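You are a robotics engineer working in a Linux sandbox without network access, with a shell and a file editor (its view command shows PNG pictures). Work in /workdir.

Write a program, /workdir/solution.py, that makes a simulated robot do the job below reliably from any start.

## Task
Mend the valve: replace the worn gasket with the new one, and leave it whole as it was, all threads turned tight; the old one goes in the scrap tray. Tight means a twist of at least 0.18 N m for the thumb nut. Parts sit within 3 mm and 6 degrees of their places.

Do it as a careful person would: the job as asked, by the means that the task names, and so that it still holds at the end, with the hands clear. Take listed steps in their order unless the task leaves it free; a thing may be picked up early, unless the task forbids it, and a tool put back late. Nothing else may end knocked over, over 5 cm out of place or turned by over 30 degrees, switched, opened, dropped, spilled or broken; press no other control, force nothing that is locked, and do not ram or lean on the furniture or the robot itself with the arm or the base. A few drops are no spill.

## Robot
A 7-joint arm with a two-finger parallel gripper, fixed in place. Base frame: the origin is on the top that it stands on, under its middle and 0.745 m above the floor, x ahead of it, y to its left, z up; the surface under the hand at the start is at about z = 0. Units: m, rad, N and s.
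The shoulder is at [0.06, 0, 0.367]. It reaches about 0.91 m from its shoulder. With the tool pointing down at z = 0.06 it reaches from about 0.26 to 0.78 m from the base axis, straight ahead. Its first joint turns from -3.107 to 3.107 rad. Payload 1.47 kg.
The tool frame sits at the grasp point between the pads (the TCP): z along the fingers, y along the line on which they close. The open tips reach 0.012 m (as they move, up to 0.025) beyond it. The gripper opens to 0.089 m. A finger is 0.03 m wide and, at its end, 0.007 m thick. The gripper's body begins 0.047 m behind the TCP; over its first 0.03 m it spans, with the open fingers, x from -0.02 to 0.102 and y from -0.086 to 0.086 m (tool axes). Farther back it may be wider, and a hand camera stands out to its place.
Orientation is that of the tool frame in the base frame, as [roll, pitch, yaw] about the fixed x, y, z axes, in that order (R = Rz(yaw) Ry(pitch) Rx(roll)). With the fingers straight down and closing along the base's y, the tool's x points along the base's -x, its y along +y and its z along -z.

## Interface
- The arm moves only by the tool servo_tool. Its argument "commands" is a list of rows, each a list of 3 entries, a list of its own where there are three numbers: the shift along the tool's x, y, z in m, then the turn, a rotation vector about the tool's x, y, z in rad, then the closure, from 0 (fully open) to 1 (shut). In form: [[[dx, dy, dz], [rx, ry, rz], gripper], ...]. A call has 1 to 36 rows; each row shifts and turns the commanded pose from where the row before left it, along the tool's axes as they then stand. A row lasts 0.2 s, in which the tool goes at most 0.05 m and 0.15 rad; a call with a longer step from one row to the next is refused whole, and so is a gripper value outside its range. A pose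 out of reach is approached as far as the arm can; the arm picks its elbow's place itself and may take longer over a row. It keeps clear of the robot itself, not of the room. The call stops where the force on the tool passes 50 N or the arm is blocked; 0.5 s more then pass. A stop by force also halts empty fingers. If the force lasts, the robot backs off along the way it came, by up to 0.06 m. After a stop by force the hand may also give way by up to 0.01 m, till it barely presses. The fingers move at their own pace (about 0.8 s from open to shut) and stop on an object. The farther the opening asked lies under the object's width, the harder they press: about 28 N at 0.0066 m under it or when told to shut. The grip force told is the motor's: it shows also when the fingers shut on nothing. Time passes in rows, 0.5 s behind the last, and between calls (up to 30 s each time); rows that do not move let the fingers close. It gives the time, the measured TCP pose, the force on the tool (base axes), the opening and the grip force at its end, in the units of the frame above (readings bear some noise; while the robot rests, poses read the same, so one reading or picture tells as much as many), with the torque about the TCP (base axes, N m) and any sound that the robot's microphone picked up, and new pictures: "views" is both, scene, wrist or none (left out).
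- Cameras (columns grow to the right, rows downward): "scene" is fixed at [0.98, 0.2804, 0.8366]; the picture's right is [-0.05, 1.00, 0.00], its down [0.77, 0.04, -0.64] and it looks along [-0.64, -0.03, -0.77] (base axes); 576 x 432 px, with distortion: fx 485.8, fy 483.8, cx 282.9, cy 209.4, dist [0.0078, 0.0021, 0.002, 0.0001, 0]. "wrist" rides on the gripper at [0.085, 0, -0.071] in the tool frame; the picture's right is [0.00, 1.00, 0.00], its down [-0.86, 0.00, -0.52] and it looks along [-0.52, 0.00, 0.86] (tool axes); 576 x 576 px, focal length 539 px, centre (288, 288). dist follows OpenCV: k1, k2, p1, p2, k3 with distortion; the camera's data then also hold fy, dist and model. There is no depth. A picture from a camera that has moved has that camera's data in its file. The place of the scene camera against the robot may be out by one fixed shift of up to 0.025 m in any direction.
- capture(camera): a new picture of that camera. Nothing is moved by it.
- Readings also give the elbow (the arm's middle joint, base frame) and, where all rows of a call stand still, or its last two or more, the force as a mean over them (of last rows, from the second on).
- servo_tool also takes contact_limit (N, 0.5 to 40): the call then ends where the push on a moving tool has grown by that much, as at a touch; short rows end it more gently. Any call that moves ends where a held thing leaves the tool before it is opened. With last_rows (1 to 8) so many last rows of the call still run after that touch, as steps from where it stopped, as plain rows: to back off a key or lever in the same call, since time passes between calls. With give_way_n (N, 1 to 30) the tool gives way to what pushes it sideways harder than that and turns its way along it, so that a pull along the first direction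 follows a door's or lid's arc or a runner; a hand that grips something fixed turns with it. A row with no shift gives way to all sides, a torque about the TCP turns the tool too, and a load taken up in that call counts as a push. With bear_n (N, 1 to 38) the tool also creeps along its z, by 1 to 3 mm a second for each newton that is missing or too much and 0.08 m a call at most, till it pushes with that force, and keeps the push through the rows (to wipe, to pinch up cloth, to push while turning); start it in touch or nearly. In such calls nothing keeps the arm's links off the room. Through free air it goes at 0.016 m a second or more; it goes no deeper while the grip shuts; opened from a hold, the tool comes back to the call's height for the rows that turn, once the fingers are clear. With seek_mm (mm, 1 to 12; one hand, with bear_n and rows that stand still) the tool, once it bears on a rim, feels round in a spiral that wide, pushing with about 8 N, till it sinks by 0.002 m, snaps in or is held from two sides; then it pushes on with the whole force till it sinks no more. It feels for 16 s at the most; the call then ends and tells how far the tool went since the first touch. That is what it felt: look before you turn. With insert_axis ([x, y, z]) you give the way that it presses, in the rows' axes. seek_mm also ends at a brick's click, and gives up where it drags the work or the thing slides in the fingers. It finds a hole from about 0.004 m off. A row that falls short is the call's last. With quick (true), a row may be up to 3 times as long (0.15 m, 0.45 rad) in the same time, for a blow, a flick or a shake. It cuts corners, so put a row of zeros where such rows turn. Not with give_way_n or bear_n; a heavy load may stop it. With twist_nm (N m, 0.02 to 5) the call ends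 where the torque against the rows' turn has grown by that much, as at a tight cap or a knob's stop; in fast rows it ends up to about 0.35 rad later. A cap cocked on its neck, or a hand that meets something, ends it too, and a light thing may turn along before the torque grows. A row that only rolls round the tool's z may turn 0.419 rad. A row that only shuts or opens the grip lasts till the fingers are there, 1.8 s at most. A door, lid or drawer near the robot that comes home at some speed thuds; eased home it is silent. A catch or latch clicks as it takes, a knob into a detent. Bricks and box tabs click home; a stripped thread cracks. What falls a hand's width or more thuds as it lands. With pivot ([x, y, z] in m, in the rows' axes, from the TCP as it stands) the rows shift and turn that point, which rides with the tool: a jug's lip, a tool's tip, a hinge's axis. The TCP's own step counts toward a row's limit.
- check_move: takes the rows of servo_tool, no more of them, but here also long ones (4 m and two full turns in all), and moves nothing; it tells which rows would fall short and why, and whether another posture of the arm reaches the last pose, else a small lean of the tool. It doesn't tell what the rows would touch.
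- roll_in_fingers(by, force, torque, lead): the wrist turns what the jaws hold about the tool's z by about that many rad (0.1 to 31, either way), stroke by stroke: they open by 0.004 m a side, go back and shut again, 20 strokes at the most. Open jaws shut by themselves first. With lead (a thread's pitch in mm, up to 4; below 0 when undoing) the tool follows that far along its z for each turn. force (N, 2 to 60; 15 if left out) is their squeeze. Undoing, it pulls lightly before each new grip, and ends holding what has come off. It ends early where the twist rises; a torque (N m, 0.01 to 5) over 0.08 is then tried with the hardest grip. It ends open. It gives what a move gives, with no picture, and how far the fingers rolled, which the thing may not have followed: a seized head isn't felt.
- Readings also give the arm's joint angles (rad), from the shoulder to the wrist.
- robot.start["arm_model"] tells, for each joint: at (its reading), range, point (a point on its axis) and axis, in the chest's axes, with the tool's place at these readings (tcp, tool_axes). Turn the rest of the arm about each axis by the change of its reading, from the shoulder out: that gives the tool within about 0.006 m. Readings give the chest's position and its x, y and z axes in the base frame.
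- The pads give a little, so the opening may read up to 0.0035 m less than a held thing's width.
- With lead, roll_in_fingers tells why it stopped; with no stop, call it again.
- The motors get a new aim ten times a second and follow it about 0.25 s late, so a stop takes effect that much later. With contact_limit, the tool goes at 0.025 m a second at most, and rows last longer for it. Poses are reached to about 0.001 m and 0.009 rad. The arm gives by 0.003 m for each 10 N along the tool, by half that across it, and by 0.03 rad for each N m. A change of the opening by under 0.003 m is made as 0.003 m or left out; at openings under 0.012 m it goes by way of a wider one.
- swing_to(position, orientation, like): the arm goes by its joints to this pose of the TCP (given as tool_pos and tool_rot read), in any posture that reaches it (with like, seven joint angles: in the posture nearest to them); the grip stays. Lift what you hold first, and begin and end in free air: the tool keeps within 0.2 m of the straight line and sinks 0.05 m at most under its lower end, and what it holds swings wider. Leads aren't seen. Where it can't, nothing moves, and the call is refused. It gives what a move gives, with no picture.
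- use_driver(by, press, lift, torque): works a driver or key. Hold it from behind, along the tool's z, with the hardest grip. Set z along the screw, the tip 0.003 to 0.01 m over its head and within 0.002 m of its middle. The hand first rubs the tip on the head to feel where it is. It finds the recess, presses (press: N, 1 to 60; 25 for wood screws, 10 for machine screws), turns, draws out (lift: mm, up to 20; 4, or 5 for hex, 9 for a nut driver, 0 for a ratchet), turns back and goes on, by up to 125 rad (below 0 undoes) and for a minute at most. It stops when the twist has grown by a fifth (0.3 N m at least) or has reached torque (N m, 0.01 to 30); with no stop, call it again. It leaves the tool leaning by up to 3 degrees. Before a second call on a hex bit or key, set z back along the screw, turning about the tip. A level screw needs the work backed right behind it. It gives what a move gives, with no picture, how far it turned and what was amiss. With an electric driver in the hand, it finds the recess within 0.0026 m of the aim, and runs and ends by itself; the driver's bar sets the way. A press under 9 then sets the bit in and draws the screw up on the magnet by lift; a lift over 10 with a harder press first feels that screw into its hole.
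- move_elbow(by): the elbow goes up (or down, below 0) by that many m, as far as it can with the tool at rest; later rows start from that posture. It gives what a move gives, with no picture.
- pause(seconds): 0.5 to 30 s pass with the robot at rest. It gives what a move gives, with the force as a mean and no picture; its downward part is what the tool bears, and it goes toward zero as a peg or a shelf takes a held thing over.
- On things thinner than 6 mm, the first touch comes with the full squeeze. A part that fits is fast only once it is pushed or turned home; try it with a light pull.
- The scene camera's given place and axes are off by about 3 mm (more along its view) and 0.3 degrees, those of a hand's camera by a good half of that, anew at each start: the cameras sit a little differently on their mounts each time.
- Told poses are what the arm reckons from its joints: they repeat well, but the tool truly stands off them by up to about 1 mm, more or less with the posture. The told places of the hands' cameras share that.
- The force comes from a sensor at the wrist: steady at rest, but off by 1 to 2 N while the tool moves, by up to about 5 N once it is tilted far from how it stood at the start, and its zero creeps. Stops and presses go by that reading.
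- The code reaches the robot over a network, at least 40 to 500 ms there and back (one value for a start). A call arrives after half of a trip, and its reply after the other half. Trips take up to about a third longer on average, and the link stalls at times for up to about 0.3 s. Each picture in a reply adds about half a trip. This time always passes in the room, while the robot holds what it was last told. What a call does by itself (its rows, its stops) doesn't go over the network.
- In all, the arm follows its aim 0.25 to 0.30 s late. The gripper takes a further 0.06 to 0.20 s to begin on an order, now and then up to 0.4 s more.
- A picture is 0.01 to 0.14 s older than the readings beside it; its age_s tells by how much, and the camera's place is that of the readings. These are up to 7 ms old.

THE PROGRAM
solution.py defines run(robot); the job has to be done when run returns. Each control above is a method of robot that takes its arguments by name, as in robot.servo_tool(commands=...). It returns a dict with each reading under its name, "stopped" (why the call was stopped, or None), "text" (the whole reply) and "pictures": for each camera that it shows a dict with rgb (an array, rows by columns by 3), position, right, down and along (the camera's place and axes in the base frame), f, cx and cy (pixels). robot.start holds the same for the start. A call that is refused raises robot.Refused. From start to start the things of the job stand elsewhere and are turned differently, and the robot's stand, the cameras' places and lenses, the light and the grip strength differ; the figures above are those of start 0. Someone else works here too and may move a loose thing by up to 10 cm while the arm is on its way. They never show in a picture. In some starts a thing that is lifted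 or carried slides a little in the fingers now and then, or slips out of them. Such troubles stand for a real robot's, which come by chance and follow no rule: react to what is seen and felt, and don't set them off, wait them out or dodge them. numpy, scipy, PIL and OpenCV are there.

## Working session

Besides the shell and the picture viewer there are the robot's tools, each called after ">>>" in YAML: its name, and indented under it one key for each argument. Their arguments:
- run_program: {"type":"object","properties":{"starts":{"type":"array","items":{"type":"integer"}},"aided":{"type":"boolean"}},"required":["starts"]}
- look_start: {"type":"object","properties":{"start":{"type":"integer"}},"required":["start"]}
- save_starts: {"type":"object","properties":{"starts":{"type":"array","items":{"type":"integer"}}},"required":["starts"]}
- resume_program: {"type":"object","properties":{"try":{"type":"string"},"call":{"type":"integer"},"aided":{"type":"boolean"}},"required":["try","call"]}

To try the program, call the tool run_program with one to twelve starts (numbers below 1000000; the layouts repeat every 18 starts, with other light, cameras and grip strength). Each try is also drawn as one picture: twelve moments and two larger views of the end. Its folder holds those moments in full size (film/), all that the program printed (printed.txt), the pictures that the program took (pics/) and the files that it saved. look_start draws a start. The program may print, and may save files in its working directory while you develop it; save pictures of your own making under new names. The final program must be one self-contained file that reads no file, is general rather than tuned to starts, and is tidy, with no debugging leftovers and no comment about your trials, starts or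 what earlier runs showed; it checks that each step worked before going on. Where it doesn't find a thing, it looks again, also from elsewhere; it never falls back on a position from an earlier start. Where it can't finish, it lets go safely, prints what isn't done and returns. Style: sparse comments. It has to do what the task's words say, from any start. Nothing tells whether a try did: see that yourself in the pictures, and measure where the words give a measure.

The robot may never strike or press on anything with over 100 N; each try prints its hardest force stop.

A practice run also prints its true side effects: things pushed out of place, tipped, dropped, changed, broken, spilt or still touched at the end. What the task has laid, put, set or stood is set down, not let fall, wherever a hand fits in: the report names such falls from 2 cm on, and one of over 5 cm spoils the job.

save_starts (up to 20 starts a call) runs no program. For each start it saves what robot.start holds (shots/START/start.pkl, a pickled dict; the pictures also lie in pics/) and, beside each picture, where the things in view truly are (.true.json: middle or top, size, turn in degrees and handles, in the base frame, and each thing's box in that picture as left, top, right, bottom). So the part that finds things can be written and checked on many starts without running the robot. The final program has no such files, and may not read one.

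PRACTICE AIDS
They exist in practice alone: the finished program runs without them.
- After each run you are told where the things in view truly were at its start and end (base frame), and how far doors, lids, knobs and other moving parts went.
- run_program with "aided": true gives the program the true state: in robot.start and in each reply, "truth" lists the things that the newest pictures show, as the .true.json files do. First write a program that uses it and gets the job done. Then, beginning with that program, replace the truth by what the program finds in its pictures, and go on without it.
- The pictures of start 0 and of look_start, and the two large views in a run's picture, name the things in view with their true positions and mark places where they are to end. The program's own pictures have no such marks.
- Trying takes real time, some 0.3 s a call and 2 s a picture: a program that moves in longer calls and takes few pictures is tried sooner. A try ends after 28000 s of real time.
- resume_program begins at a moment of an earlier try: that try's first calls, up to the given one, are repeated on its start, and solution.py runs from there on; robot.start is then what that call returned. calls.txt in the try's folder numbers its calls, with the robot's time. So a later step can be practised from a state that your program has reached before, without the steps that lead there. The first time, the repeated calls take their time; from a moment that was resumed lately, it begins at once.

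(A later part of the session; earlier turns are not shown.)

```bash
cd /workdir && ls && wc -l src/*.py && cat mk.sh && cat src/a_base.py src/b_look.py src/c_fit.py
```

```text
__pycache__
all.txt
dev.py
ed.py
good1.py
kin.py
lastpics.py
lib.py
log.py
mk.sh
mont.py
park.py
pics
puts.py
runs
shots
slides.py
solution.py
src
start0
t1.py
t2.py
t3.py
t4.py
viz.py
   83 src/a_base.py
   96 src/b_look.py
  194 src/c_fit.py
  160 src/d_parts.py
  147 src/e_arm.py
  108 src/f_bench.py
  380 src/g_job.py
 1168 total
#!/bin/sh
cd /workdir
if [ "$1" = final ]; then cat src/*.py > solution.py; else cat src/*.py log.py $1 > solution.py; fi
python3 -m py_compile solution.py && wc -l solution.py
"""Replaces the gasket of a six-way valve."""
from collections import namedtuple
from contextlib import suppress
from dataclasses import dataclass
from functools import cached_property
from itertools import combinations, product

import cv2
import numpy as np
from scipy import ndimage
from scipy.optimize import least_squares
from scipy.spatial.transform import Rotation

PI = np.pi
UP = np.array([0.0, 0.0, 1.0])
SHOULDER = np.array([0.06, 0.0, 0.0])
FULL_OPEN = 0.0888
LENS = np.array([0.085, 0.0, -0.071])
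LENS_AXIS = np.array([-0.517, 0.0, 0.856])


class Stuck(Exception):
    """A step cannot be finished."""


def wrap(angle, period=2 * PI):
    return (angle + period / 2) % period - period / 2


def polar(radius, angle, z=0.0):
    return np.stack(np.broadcast_arrays(radius * np.cos(angle), radius * np.sin(angle), z), -1)


def frame(pos=(0, 0, 0), turn=(0, 0, 0)):
    T = np.eye(4)
    T[:3, :3] = Rotation.from_rotvec(turn).as_matrix()
    T[:3, 3] = pos
    return T


def level(pos, yaw=0.0):
    return frame(pos, (0, 0, yaw))


def hand_at(pos, yaw, tilt=0.0):
    """Fingers down, the camera's side towards yaw; tilt swings the tips to that side."""
    return level(pos, yaw) @ frame(turn=(PI, 0, 0)) @ frame(turn=(0, tilt, 0))


def raised(T, dz):
    return frame(dz * UP) @ T


def inv(T):
    return np.linalg.inv(T)


def apply(T, points):
    return points @ T[:3, :3].T + T[:3, 3]


def turn_of(T):
    return Rotation.from_matrix(T[:3, :3]).as_rotvec()


def yaw_of(T):
    return np.arctan2(T[1, 0] - T[0, 1], T[0, 0] + T[1, 1])


def heading_of(T):
    return np.arctan2(T[0, 1], -T[1, 1])


def lean_of(T):
    return np.arccos(np.clip(T[2, 2], -1, 1))


def apart(a, b):
    return np.hypot(a[0] - b[0], a[1] - b[1])


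def tip_reach(opening):
    return np.interp(opening, [0.026, 0.036, 0.045, 0.06, FULL_OPEN], [0.025, 0.0245, 0.0235, 0.021, 0.0125])


# Boxes round a finger: half width, inner and outer face from the pad, end from the tip.
FINGER = [(0.0155, -0.0002, 0.0085, 0.0), (0.011, 0.005, 0.015, -0.017), (0.014, 0.005, 0.032, -0.042)]


def ramp(value, low, high):
    return np.clip((value - low) / (high - low), 0, 1)


def blobs(mask, least):
    count, _, stats, middles = cv2.connectedComponentsWithStats(mask.astype(np.uint8))
    return [middles[k] for k in np.argsort(-stats[:, 4]) if k and stats[k, 4] >= least]


def sample(image, uv):
    uv = uv.astype(np.float32)
    return cv2.remap(image, uv[..., 0], uv[..., 1], cv2.INTER_LINEAR, borderMode=cv2.BORDER_REPLICATE)


class Picture:
    def __init__(self, data, hand=None, opening=None):
        self.rgb = np.asarray(data['rgb'], np.uint8)
        self.told = np.eye(4)
        self.told[:3] = np.array([data['right'], data['down'], data['along'], data['position']]).T
        self.eye = self.told
        self.focal = np.array([data['f'], data.get('fy', data['f'])])
        self.centre = np.array([data['cx'], data['cy']])
        self.size = np.array(self.rgb.shape[1::-1])
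        self.hand, self.opening = hand, opening
        self.balance = np.ones(3, np.float32)
        self.colours = {}
        if np.any(data.get('dist', 0)):
            K = np.array([[self.focal[0], 0, self.centre[0]], [0, self.focal[1], self.centre[1]], [0, 0, 1]])
            self.rgb = cv2.undistort(self.rgb, K, np.array(data['dist'], float))
        self.smooth = cv2.GaussianBlur(self.rgb.astype(np.float32), (0, 0), 0.8)

    def project(self, points):
        q = (points - self.eye[:3, 3]) @ self.eye[:3, :3]
        return q[..., :2] / np.maximum(q[..., 2:], 1e-3) * self.focal + self.centre - 0.5

    def rays(self, uv):
        flat = (np.asarray(uv) + 0.5 - self.centre) / self.focal
        return flat @ self.eye[:3, :2].T + self.eye[:3, 2]

    def unproject(self, uv, z):
        ray = self.rays(uv)
        return self.eye[:3, 3] + ray * (z - self.eye[2, 3]) / np.minimum(ray[..., 2:], -1e-3)

    def pixel(self, image, uv, default=0):
        ij = np.rint(uv).astype(int)
        inside = np.all((ij >= 0) & (ij < self.size), -1)
        ij[~inside] = 0
        return np.where(inside, image[ij[..., 1], ij[..., 0]], default)

    def read(self, image, points, default=0):
        return self.pixel(image, self.project(points), default)

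    @cached_property
    def clear(self):
        """The pixels that are off the border and not covered by the fingers."""
        mask = np.zeros(self.rgb.shape[:2], np.uint8)
        mask[4:-4, 4:-4] = 1
        if self.hand is not None:
            tip = tip_reach(self.opening)
            for side in (-1, 1):
                for half, near, far, end in FINGER:
                    corners = list(product((-half, half), side * (self.opening / 2 + np.array([near, far])),
                                           (tip + end, tip - 0.065)))
                    uv = self.project(apply(self.hand, np.array(corners)))
                    cv2.fillConvexPoly(mask, cv2.convexHull(np.rint(uv).astype(np.int32)), 0)
        return mask > 0

    def colour(self, name):
        if name not in self.colours:
            self.colours[name] = colour_map(name, cv2.split(self.smooth * self.balance)).astype(np.float32)
        return self.colours[name]


def excess(a, b, rgb):
    return (a - b) / (np.maximum.reduce(rgb) + 12)


def colour_map(name, rgb):
    """Rises by about 1 from other things to a thing of that colour."""
    r, g, b = rgb
    if name == 'yellow':
        return 2 * ramp(excess(np.minimum(2 * g - r, r), b, rgb), 0.04, 0.38)
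    if name == 'blue':
        return 2 * ramp(excess(b, np.maximum(r, g), rgb), 0.03, 0.39)
    if name == 'dark':
        return -np.log(r + g + b + 30) / 0.5
    if name in ('white', 'grey'):
        return np.log(b + 10) / 0.35
    warm, sunny = ramp(excess(r, g, rgb), 0.22, 0.36), ramp(excess(g, b, rgb), 0.11, 0.19)
    return warm * (sunny if name == 'orange' else 1 - sunny)


PLAN_CELL = 0.003


class Solid:
    """A tube (size: its radius) or a box (size: its half sides), upright in its frame."""

    def __init__(self, colour, low, high, size, hole=0.0, at=np.eye(4)):
        self.colour, self.low, self.high, self.size, self.hole, self.at = colour, low, high, size, hole, at
        self.round = np.isscalar(size)

    def moved(self, T):
        return Solid(self.colour, self.low, self.high, self.size, self.hole, T @ self.at)

    @cached_property
    def rims(self):
        if self.round:
            return [circle(r, z) for r in (self.size, self.hole) if r for z in (self.low, self.high)]
        x, y = self.size
        corners = np.array(list(product((-x, x), (-y, y), (self.low, self.high))))
        return [segment(a, b) for a, b in combinations(corners, 2) if np.sum(a != b) == 1]

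    def edges(self, eye):
        """Points on the lines that may show as edges from there, and the lines' directions."""
        lines = list(self.rims)
        x, y, _ = apply(inv(self.at), eye)
        if self.round and np.hypot(x, y) > self.size:
            for angle in np.arctan2(y, x) + np.array([-1, 1]) * np.arccos(self.size / np.hypot(x, y)):
                lines.append(segment(polar(self.size, angle, self.low), polar(self.size, angle, self.high)))
        points, along = (np.concatenate(a) for a in zip(*lines))
        return apply(self.at, points), along @ self.at[:3, :3].T

    def depth(self, eye, rays):
        start, rays = apply(inv(self.at), eye), rays @ self.at[:3, :3] + 1e-12
        spans = [np.sort((np.array([self.low, self.high]) - start[2]) / rays[:, 2:], 1).T]
        if self.round:
            spans.append(chord(start, rays, self.size))
        else:
            spans += [np.sort((np.array([-h, h]) - start[k]) / rays[:, k:k + 1], 1).T for k, h in enumerate(self.size)]
        enter, leave = np.max([s[0] for s in spans], 0), np.min([s[1] for s in spans], 0)
        if self.hole:
            a, b = chord(start, rays, self.hole)
            enter = np.where((a < enter) & (enter < b), b, enter)
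        return np.where((enter < leave) & (enter > 0), enter, np.inf)


def circle(radius, z):
    angles = np.linspace(0, 2 * PI, int(2 * PI * radius / 0.002), endpoint=False)
    return polar(radius, angles, z), polar(1.0, angles + PI / 2)


def segment(a, b):
    length = np.linalg.norm(b - a)
    share = (np.arange(int(length / 0.002) + 1) + 0.5) / (int(length / 0.002) + 1)
    return a + share[:, None] * (b - a), np.tile((b - a) / length, (len(share), 1))


def chord(start, rays, radius):
    square = np.sum(rays[:, :2] ** 2, 1)
    middle = -rays[:, :2] @ start[:2] / square
    half = np.sqrt(np.maximum(middle ** 2 - (start[:2] @ start[:2] - radius ** 2) / square, 0))
    return middle - half, middle + half


def outline(picture, solids, T):
    """The visible colour borders: points in the model's frame, outward image normals and colours."""
    eye = apply(inv(T), picture.eye[:3, 3])
    edges = [s.edges(eye) for s in solids if s.colour]
    points, along = (np.concatenate(a) for a in zip(*edges))
    own = np.repeat([s.colour for s in solids if s.colour], [len(e[0]) for e in edges])
    uv = picture.project(apply(T, points))
    normal = (picture.project(apply(T, points + 1e-4 * along)) - uv)[:, ::-1] * [1, -1]
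    normal /= np.linalg.norm(normal, axis=1, keepdims=True) + 1e-12
    distance = (apply(T, points) - picture.eye[:3, 3]) @ picture.eye[:3, 2]
    names = np.array([s.colour for s in solids] + [''])
    inside = []
    for side in (-0.3, 0.3):
        rays = picture.rays(uv + side * normal) @ T[:3, :3]
        depths = np.array([s.depth(eye, rays) for s in solids] + [distance + 1])
        inside.append((names[depths.argmin(0)] == own, depths.min(0) - distance))
    (same_a, gap_a), (same_b, gap_b) = inside
    keep = (same_a != same_b) & (np.abs(np.where(same_a, gap_a, gap_b)) < 0.004) & (np.minimum(gap_a, gap_b) > -0.004)
    keep &= picture.pixel(picture.clear, uv, False)
    return points[keep], (normal * np.where(same_a, 1, -1)[:, None])[keep], own[keep]


def colour_along(picture, colours, uv):
    """Each colour's map at that colour's rows of uv."""
    values = np.zeros(uv.shape[:-1], np.float32)
    for name in set(colours):
        values[colours == name] = sample(picture.colour(name), uv[colours == name])
    return values


def match_edges(picture, solids, T, reach):
    """For each point of the outline, the nearby edge in the picture and how sure it is."""
    points, normal, colours = outline(picture, solids, T)
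    if not len(points):
        return points, normal, normal, np.zeros(0)
    steps = np.arange(-reach - 2, reach + 2.1, 0.5)
    uv = picture.project(apply(T, points))
    lines = uv[:, None] + steps[:, None] * normal[:, None]
    shade, rgb = colour_along(picture, colours, lines), sample(picture.smooth, lines)
    sure = np.clip(shade[:, :-8] - shade[:, 8:], 0, 1)
    slope = np.linalg.norm(rgb[:, 2:] - rgb[:, :-2], axis=-1)
    best = np.argmax(np.sqrt(slope[:, 3:-3]) * sure * np.exp(-0.5 * (steps[4:-4] / reach) ** 2), 1)
    rows = np.arange(len(points))
    a, b, c = (slope[rows, best + k] for k in (2, 3, 4))
    offset = steps[best + 4] + np.clip(0.25 * (a - c) / np.minimum(a - 2 * b + c, -1e-3), -0.5, 0.5)
    return points, normal, uv + offset[:, None] * normal, sure[rows, best]


Fit = namedtuple('Fit', 'quality pose')


def shifted(guess, about, change):
    return about @ frame(change[:3], change[3:]) @ inv(about) @ guess


def fit(picture, solids, guess, spread, about, x):
    """Draws the outline onto the picture's edges, from x spreads away from the guess."""
    def misses(x):
        return np.sum((picture.project(apply(shifted(guess, about, x * spread), points)) - found) * normal, 1)

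    for reach in (7, 7, 5, 4, 3, 2, 2):
        points, normal, found, sure = match_edges(picture, solids, shifted(guess, about, x * spread), reach)
        if sure.sum() < 8:
            return Fit(0.0, guess)
        miss = misses(x)
        J = np.stack([(misses(x + 0.01 * step) - miss) / 0.01 for step in np.eye(6)], 1)
        change = np.zeros(6)
        for tolerance in np.geomspace(reach, max(reach / 4, 0.9), 4):
            weight = sure / (1 + ((miss + J @ change) / tolerance) ** 2) ** 2 * 60 / len(sure)
            change = -np.linalg.solve(J.T * weight @ J + np.eye(6), J.T * weight @ miss + x)
        x = x + change
    return Fit(np.sum(sure * (np.abs(misses(x)) < 1.5)) / max(len(sure), 25), shifted(guess, about, x * spread))


def rate(picture, solids, guess, about, changes):
    """How well the colours agree with the outline for each small change of the guess."""
    points, normal, colours = outline(picture, solids, guess)
    if len(points) < 15:
        return np.full(len(changes), -1.0)
    some = np.linspace(0, len(points) - 1, min(len(points), 140)).astype(int)
    local = apply(inv(about) @ guess, points[some])
    moved = np.einsum('kij,nj->nki', Rotation.from_rotvec(changes[:, 3:]).as_matrix(), local) + changes[:, :3]
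    uv = picture.project(apply(about, moved))
    width = np.clip(0.0015 * picture.focal[0] / np.linalg.norm(guess[:3, 3] - picture.eye[:3, 3]), 1.5, 5)
    inner, outer = (colour_along(picture, colours[some], uv + s * normal[some, None]) for s in (-width, width))
    return np.clip(inner - outer, -0.3, 1).mean(0)


def locate(picture, solids, guesses, spread, about=None):
    """The best fit near any of the guesses, which may be off by spread along and round the axes of about."""
    spread, random, starts = np.array(spread, float), np.random.default_rng(0), []
    for guess in guesses * max(4 // len(guesses), 1):
        axes = level(guess[:3, 3]) if about is None else about
        x = random.normal(size=(500, 6)) * (spread > 0)
        score = rate(picture, solids, guess, axes, x * spread)
        starts.append((score.max(), guess, axes, x[score.argmax()]))
    starts.sort(key=lambda start: -start[0])
    return max((fit(picture, solids, guess, spread, axes, x) for _, guess, axes, x in starts[:4]),
               key=lambda found: found.quality)


def plan_view(picture, z):
    """A grid on the plane at z, its pixels in the picture, and which of them show."""
    steps = np.arange(-0.5, 0.5, PLAN_CELL)
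    x, y = np.meshgrid(steps, steps, indexing='ij')
    grid = picture.unproject(picture.centre, z) + np.stack([x, y, 0 * x], -1)
    uv = picture.project(grid)
    return grid, uv, picture.pixel(picture.clear, uv, False).astype(np.float32)


def stencil(radius):
    half = int(radius / PLAN_CELL) + 4
    return PLAN_CELL * np.mgrid[-half:half + 1, -half:half + 1]


def likely_places(picture, colour, z, inner, outer, count):
    """Where on the plane at z the picture shows a ring or disc of that colour."""
    grid, uv, seen = plan_view(picture, z)
    shade = sample(picture.colour(colour), uv) * seen
    r = np.hypot(*stencil(outer))
    ring = (inner <= r) & (r <= outer)
    means = []
    for kernel in (ring, ~ring & (inner - 0.009 < r) & (r < outer + 0.009)):
        kernel = (kernel / kernel.sum()).astype(np.float32)
        share = cv2.filter2D(seen, -1, kernel)
        means.append(np.where(share > 0.55, cv2.filter2D(shade, -1, kernel) / np.maximum(share, 0.1), np.nan))
    response = np.nan_to_num(means[0] - means[1])
    peaks = (response > 0.15) & (response == ndimage.maximum_filter(response, 9))
    return grid[peaks][np.argsort(-response[peaks])[:count]]
```

```bash
cd /workdir && cat src/d_parts.py src/e_arm.py
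```

```text
STUD_ANGLES = np.radians([90, 210, 330])
STUD_CIRCLE = 0.076
SPOKE_ANGLES = np.radians(90 + 72 * np.arange(5))


def placed(solids, T):
    return [s.moved(T) for s in solids]


def spread_round(angles, solids):
    return [s for a in angles for s in placed(solids, level((0, 0, 0), a))]


def gasket_shape(colour):
    spoke = Solid(colour, 0, 0.009, (0.017, 0.0035), at=frame((0.028, 0, 0)))
    return [Solid(colour, 0, 0.009, 0.05, 0.043), Solid(colour, 0, 0.009, 0.013, 0.0048),
            *spread_round(SPOKE_ANGLES, [spoke])]


NUT = [Solid('yellow', 0, 0.007, 0.008), Solid('yellow', 0.007, 0.019, 0.013)]
HANDLE = [Solid('blue', 0.0005, 0.035, 0.015), Solid('blue', 0.0206, 0.0345, (0.0398, 0.0091)),
          Solid('blue', 0.0236, 0.033, (0.0415, 0.0091)), Solid('blue', 0.0236, 0.033, (0.0398, 0.0105))]
LID = [Solid('dark', 0, 0.0078, 0.0602), Solid('dark', 0.0078, 0.04, 0.023),
       *spread_round(STUD_ANGLES, [Solid('dark', 0, 0.0065, 0.012, at=frame((STUD_CIRCLE, 0, 0))),
                                   Solid('dark', 0, 0.0065, (0.006, 0.0103), at=frame((0.064, 0, 0)))]),
       *spread_round(np.radians(range(30, 360, 60)),
                     [Solid('white', 0, 0.0002, (0.0092, 0.0016), at=frame((0.044, 0, 0.014), (0, 0.375, 0)))])]
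ROTOR = [Solid('grey', 0.0005, 0.0085, 0.05), Solid('white', 0.0115, 0.0117, 0.0477),
         Solid('', 0.012, 0.039, 0.0185), Solid('', 0.039, 0.085, 0.0095)]
BODY = [Solid('', 0, 0.08, 0.06, 0.0525)]
GASKET_Z, ROTOR_Z, LID_Z, NUT_Z, HANDLE_Z = 0.054, 0.063, 0.08, 0.086, 0.128
VALVE = [*placed(LID, frame(LID_Z * UP)), *placed(HANDLE, frame(HANDLE_Z * UP)),
         *spread_round(STUD_ANGLES, placed(NUT, frame((STUD_CIRCLE, 0, NUT_Z))))]


def spot_valve(picture):
    """A rough pose of the whole valve from its handle and nuts."""
    blue = ramp(picture.colour('blue'), 1.1, 1.7)
    yellow = cv2.GaussianBlur(ramp(picture.colour('yellow'), 0.45, 1.15), (0, 0), 2)
    steps = np.arange(-0.018, 0.0181, 0.003)
    dx, dy, yaw = (a.ravel() for a in np.meshgrid(steps, steps, np.radians(np.arange(0, 360, 4))))
    best = Fit(0.0, None)
    for uv in blobs(blue > 0.5, 60)[:8]:
        middle = picture.unproject(uv, 0.154) * [1, 1, 0] + np.stack([dx, dy, 0 * dx], -1)
        nuts = picture.read(yellow, middle[:, None] + polar(STUD_CIRCLE, yaw[:, None] + STUD_ANGLES, 0.1))
        bar = picture.read(blue, middle[:, None] + polar(np.linspace(-0.036, 0.036, 7), yaw[:, None], 0.158))
        lid = picture.read(np.maximum(yellow, blue), middle[:, None] + polar(0.05, yaw[:, None] + STUD_ANGLES, 0.09))
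        score = nuts.mean(1) * bar.mean(1) * (1 - 0.3 * lid.mean(1))
        if score.max() > best.quality:
            turn = wrap(yaw - yaw[score.argmax()])
            near = (score > 0.9 * score.max()) & (abs(turn) < 0.3)
            best = Fit(score.max(), level(middle[near].mean(0), yaw[score.argmax()] + turn[near].mean()))
    return best


def spot_tray(picture):
    """The orange tray; the quality is the share of it that shows."""
    grid, uv, seen = plan_view(picture, 0.018)
    orange, red = (sample(picture.colour(name), uv) for name in ('orange', 'red'))
    votes = seen * (2 * orange + red - 1)
    x, y = stencil(0.1)
    best = Fit(0.0, None)
    for yaw in np.radians(np.arange(0, 90, 6)):
        along, across = x * np.cos(yaw) + y * np.sin(yaw), y * np.cos(yaw) - x * np.sin(yaw)
        square = (np.maximum(abs(along), abs(across)) < 0.073).astype(np.float32)
        score = cv2.filter2D(votes, -1, square / square.sum(), borderType=cv2.BORDER_CONSTANT)
        if score.max() > best.quality:
            best = Fit(score.max(), level(grid.reshape(-1, 3)[score.argmax()] * [1, 1, 0], yaw))
    return best


def calibrate(sightings):
    """The valve's pose and the hand camera's error, from (picture, pose seen, its accuracy) at several headings."""
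    marks = np.vstack([polar(0.06, STUD_ANGLES, 0.095), [(0, 0, 0.16)]])
    first = sightings[-1][1] * 1
    first[2, 3] = 0

    def unknowns(x):
        return first @ level(x[:3], x[3]), frame(x[4:7], x[7:])

    def misses(x):
        valve, lens = unknowns(x)
        seen = [(apply(p.told @ lens @ inv(p.eye) @ T, marks) - apply(valve, marks)).ravel() / (2 * accuracy)
                for p, T, accuracy in sightings]
        return np.concatenate([*seen, x[2:3] / 0.0003, x[4:7] / 0.002, x[7:] / 0.003])

    return unknowns(least_squares(misses, np.zeros(10), x_scale=0.001).x)


def rib_turn(picture, T):
    """By how much the rotor's six ribs stand turned from where T has them."""
    angles = np.radians(np.arange(0, 360, 0.5))
    points = apply(T, polar(np.linspace(0.026, 0.044, 12)[:, None], angles, 0.013))
    uv = picture.project(points)
    grey = sample(picture.smooth, uv).sum(-1)
    busy = np.abs(np.roll(grey, 1, 1) - np.roll(grey, -1, 1))
    hidden = np.min([s.moved(T).depth(picture.eye[:3, 3], picture.rays(uv).reshape(-1, 3)) for s in ROTOR[2:]], 0)
    seen = picture.pixel(picture.clear, uv, False) & np.isinf(hidden).reshape(grey.shape)
    seen = ndimage.minimum_filter1d(seen, 9, mode='wrap')
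    folded = [a.reshape(-1, 120).sum(0) for a in (np.sqrt(busy) * seen, seen)]
    profile = ndimage.gaussian_filter1d(folded[0] / np.maximum(folded[1], 1), 6, mode='wrap')
    return wrap(angles[profile.argmax()], PI / 3)


@dataclass(eq=False)
class Part:
    """A loose thing: its shape, how it is gripped, and where it is believed to be."""
    name: str
    solids: list
    radius: float
    height: float
    ring: tuple  # height, inner and outer radius of what shows from above
    fold: int  # how many turns of it look alike, 0 if all do
    grips: list
    width: float
    opening: float
    lead: float  # how far above its seat it first meets the valve
    pose: np.ndarray = None
    home: np.ndarray = None
    parking: np.ndarray = None
    held: np.ndarray = None  # its pose in the hand
    habit: np.ndarray = None  # the grip by which it was taken off

    def turned_like(self, T, other):
        """Of the poses that look the same as T, the one turned most like the other."""
        turn = yaw_of(inv(T) @ other)
        return T @ level((0, 0, 0), turn - wrap(turn, 2 * PI / self.fold) if self.fold else turn)

    def hunt(self, picture, floor=0.0, taken=()):
        """Looks all over the picture for the thing, standing upright."""
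        z, inner, outer = self.ring
        places = likely_places(picture, self.solids[0].colour, floor + z, inner, outer, 5)
        yaws = np.arange(0, 2 * PI / self.fold, 0.2) if self.fold in (2, 3, 5) else [0.0]
        slack = max(0.004, self.height / 6)
        fits = [locate(picture, self.solids, [level((x, y, floor), a) for a in yaws], (slack, slack, 0.001, 0, 0, 0.1))
                for x, y, _ in places if all(apart((x, y), other) > 0.02 for other in taken)]
        return max(fits, key=lambda found: found.quality, default=Fit(0.0, None))


def turns(count):
    return [level((0, 0, 0), 2 * PI * k / count) for k in range(count)]


def from_above(z, count=24):
    return [T @ hand_at(z * UP, 0.0) for T in turns(count)]


def make_parts():
    """The handle, the nuts, the lid, the rotor, the worn gasket and the new one."""
    corner = hand_at(polar(0.032, SPOKE_ANGLES[0], 0.0022), SPOKE_ANGLES[0] + PI, 0.44)
    by_a_spoke = [T @ corner @ frame((0.015, 0, -0.025)) for T in turns(5)]
    return (Part('handle', HANDLE, 0.042, 0.035, (0.03, 0, 0.014), 2, from_above(0.033, 2), 0.03, 0.048, 0.021),
            [Part('thumb nut', NUT, 0.013, 0.019, (0.015, 0, 0.013), 0, from_above(0.034), 0.025, 0.038, 0.006)
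             for _ in STUD_ANGLES],
            Part('lid', LID, 0.088, 0.04, (0.01, 0, 0.06), 3, from_above(0.05), 0.046, 0.062, 0.05),
            Part('rotor', ROTOR, 0.05, 0.085, (0.01, 0.02, 0.05), 6, from_above(0.087), 0.018, 0.036, 0.018),
            *(Part(name, gasket_shape(colour), 0.05, 0.009, (0.006, 0.043, 0.05), 5, by_a_spoke, 0.007, 0.016, 0.027)
              for name, colour in (('worn gasket', 'red'), ('new gasket', 'dark'))))


class Dropped(Stuck):
    """What the hand held has left it."""


class Cramped(Stuck):
    """The arm cannot get there in its present posture."""


def azimuth(T):
    return np.arctan2(T[1, 3], T[0, 3] - SHOULDER[0])


def coordinates(T):
    """Bearing, distance, height, heading off the bearing, and lean."""
    lean = turn_of(inv(hand_at(T[:3, 3], heading_of(T))) @ T)
    return np.array([azimuth(T), apart(T[:3, 3], SHOULDER), T[2, 3], wrap(heading_of(T) - azimuth(T)), *lean])


def from_coordinates(c):
    return hand_at(SHOULDER + polar(c[1], c[0], c[2]), c[0] + c[3]) @ frame(turn=c[4:])


def way(start, goal, step):
    """Poses that ease from start to goal, round the robot and never through the wrist's end stop."""
    a, b = coordinates(start), coordinates(goal)
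    b[0] = a[0] + wrap(b[0] - a[0])
    d = b - a
    length = np.linalg.norm([d[0] * max(a[1], b[1]), d[1], d[2]])
    count = int(1.35 * max(length / step, (abs(d[0] + d[3]) + np.linalg.norm(d[4:])) / 0.14)) + 1
    t = np.linspace(0, 1, count + 1)[1:]
    return [from_coordinates(a + d * share) for share in 0.4 * t + 0.3 * (1 - np.cos(PI * t))]


def row(start, goal, opening):
    step = inv(start) @ goal
    return [step[:3, 3].tolist(), turn_of(step).tolist(), float(np.clip(1 - opening / FULL_OPEN, 0, 1))]


class Arm:
    """Moves the hand and keeps track of the commanded pose, from which all rows count."""

    def __init__(self, robot):
        self.robot = robot
        self.now = robot.start
        self.aim, self.readings = self.pose, 1
        self.opening = self.width
        self.holding = 0.0
        self.lens = np.eye(4)
        self.balance = np.ones(3, np.float32)

    @property
    def pose(self):
        T = frame(self.now['tool_pos'])
        T[:3, :3] = Rotation.from_euler('xyz', self.now['tool_rot']).as_matrix()
        return T

    @property
    def width(self):
        return self.now['gripper_width']

    @property
    def push(self):
        return self.now['force'][2]

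    @property
    def twist(self):
        return self.now['wrist_torque'][2]

    @property
    def twisted(self):
        return abs(self.now['joint angles'][2]) > 1.5

    def follow(self, poses, **guards):
        """Passes through the poses; tells whether nothing stopped it."""
        for first in range(0, len(poses), 36):
            some = [self.aim, *poses[first:first + 36]]
            self.now = self.robot.servo_tool(commands=[row(a, b, self.opening) for a, b in zip(some, some[1:])], **guards)
            self.aim, short = some[-1], 'out of reach' in self.now['text']
            if short or self.now['stopped'] or 'bear_n' in guards:
                self.aim, self.readings = self.pose, 0
            if self.holding and (self.width < 0.003 or 'left the tool' in self.now['text']):
                self.holding = 0.0
                raise Dropped('it slipped out of the fingers')
            if short:
                raise Cramped('a pose is out of reach')
            if self.now['stopped']:
                return False
        return True

    def trim(self):
        """In free air the readings scatter round the commanded pose."""
        self.readings = min(self.readings + 1, 4)
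        error = inv(self.aim) @ self.pose
        self.aim = self.aim @ frame(error[:3, 3] / self.readings, turn_of(error) / self.readings)

    def move(self, goal, step=0.04):
        if not self.follow(way(self.aim, goal, step) + [goal]):
            raise Stuck('the arm was stopped on its way')
        self.trim()

    def glide(self, goal, limit, step=0.0015):
        """Goes straight up or down to the goal, but ends at a touch; tells whether it got there."""
        height = self.aim[2, 3] - goal[2, 3]
        poses = [raised(goal, z) for z in np.linspace(height, 0, int(abs(height) / step) + 2)]
        readings = self.readings
        if self.follow(poses, contact_limit=limit):
            return True
        self.aim, self.readings = raised(goal, self.pose[2, 3] - goal[2, 3]), min(readings, 2)
        return False

    def roll(self, angle, pitch=0.0, step=0.41, start=None, **guards):
        """Opens or shuts as set, then turns clockwise about the fingers' axis, sinking as on a thread."""
        start = self.aim if start is None else start
        angles = np.linspace(0, angle, int(abs(angle) / step) + 2)
        return self.follow([self.aim] + [start @ level(pitch * a / (2 * PI) * UP, a) for a in angles], **guards)

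    def roll_room(self):
        """How far the hand can roll anticlockwise and clockwise."""
        off, joint = coordinates(self.aim)[3], self.now['joint angles'][6]
        return min(2.3 - off, 2.6 + joint), min(2.3 + off, 2.6 - joint)

    def set_fingers(self, opening):
        self.opening, self.holding = opening, 0.0
        self.follow([self.aim])

    def untwist(self, station):
        """Takes up the plain elbow-up posture at a pose high in free air."""
        with suppress(Cramped):
            self.move(raised(self.aim, max(station[2, 3] - self.aim[2, 3], 0)))
        with suppress(Cramped):
            self.move(station)
        bearing = float(azimuth(station))
        like = [bearing, 0, 0, 1.9, 0, 1.2, float(wrap(bearing - heading_of(station)))]
        angles = Rotation.from_matrix(station[:3, :3]).as_euler('xyz')
        with suppress(self.robot.Refused):
            self.now = self.robot.swing_to(position=station[:3, 3].tolist(), orientation=angles.tolist(), like=like)
        self.aim, self.readings = self.pose, 1

    def picture(self, camera='wrist'):
        data = self.robot.capture(camera=camera)['pictures'][camera]
        if camera != 'wrist':
            return Picture(data)
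        picture = Picture(data, self.pose, self.width)
        picture.eye, picture.balance = picture.told @ self.lens, self.balance
        return picture
```

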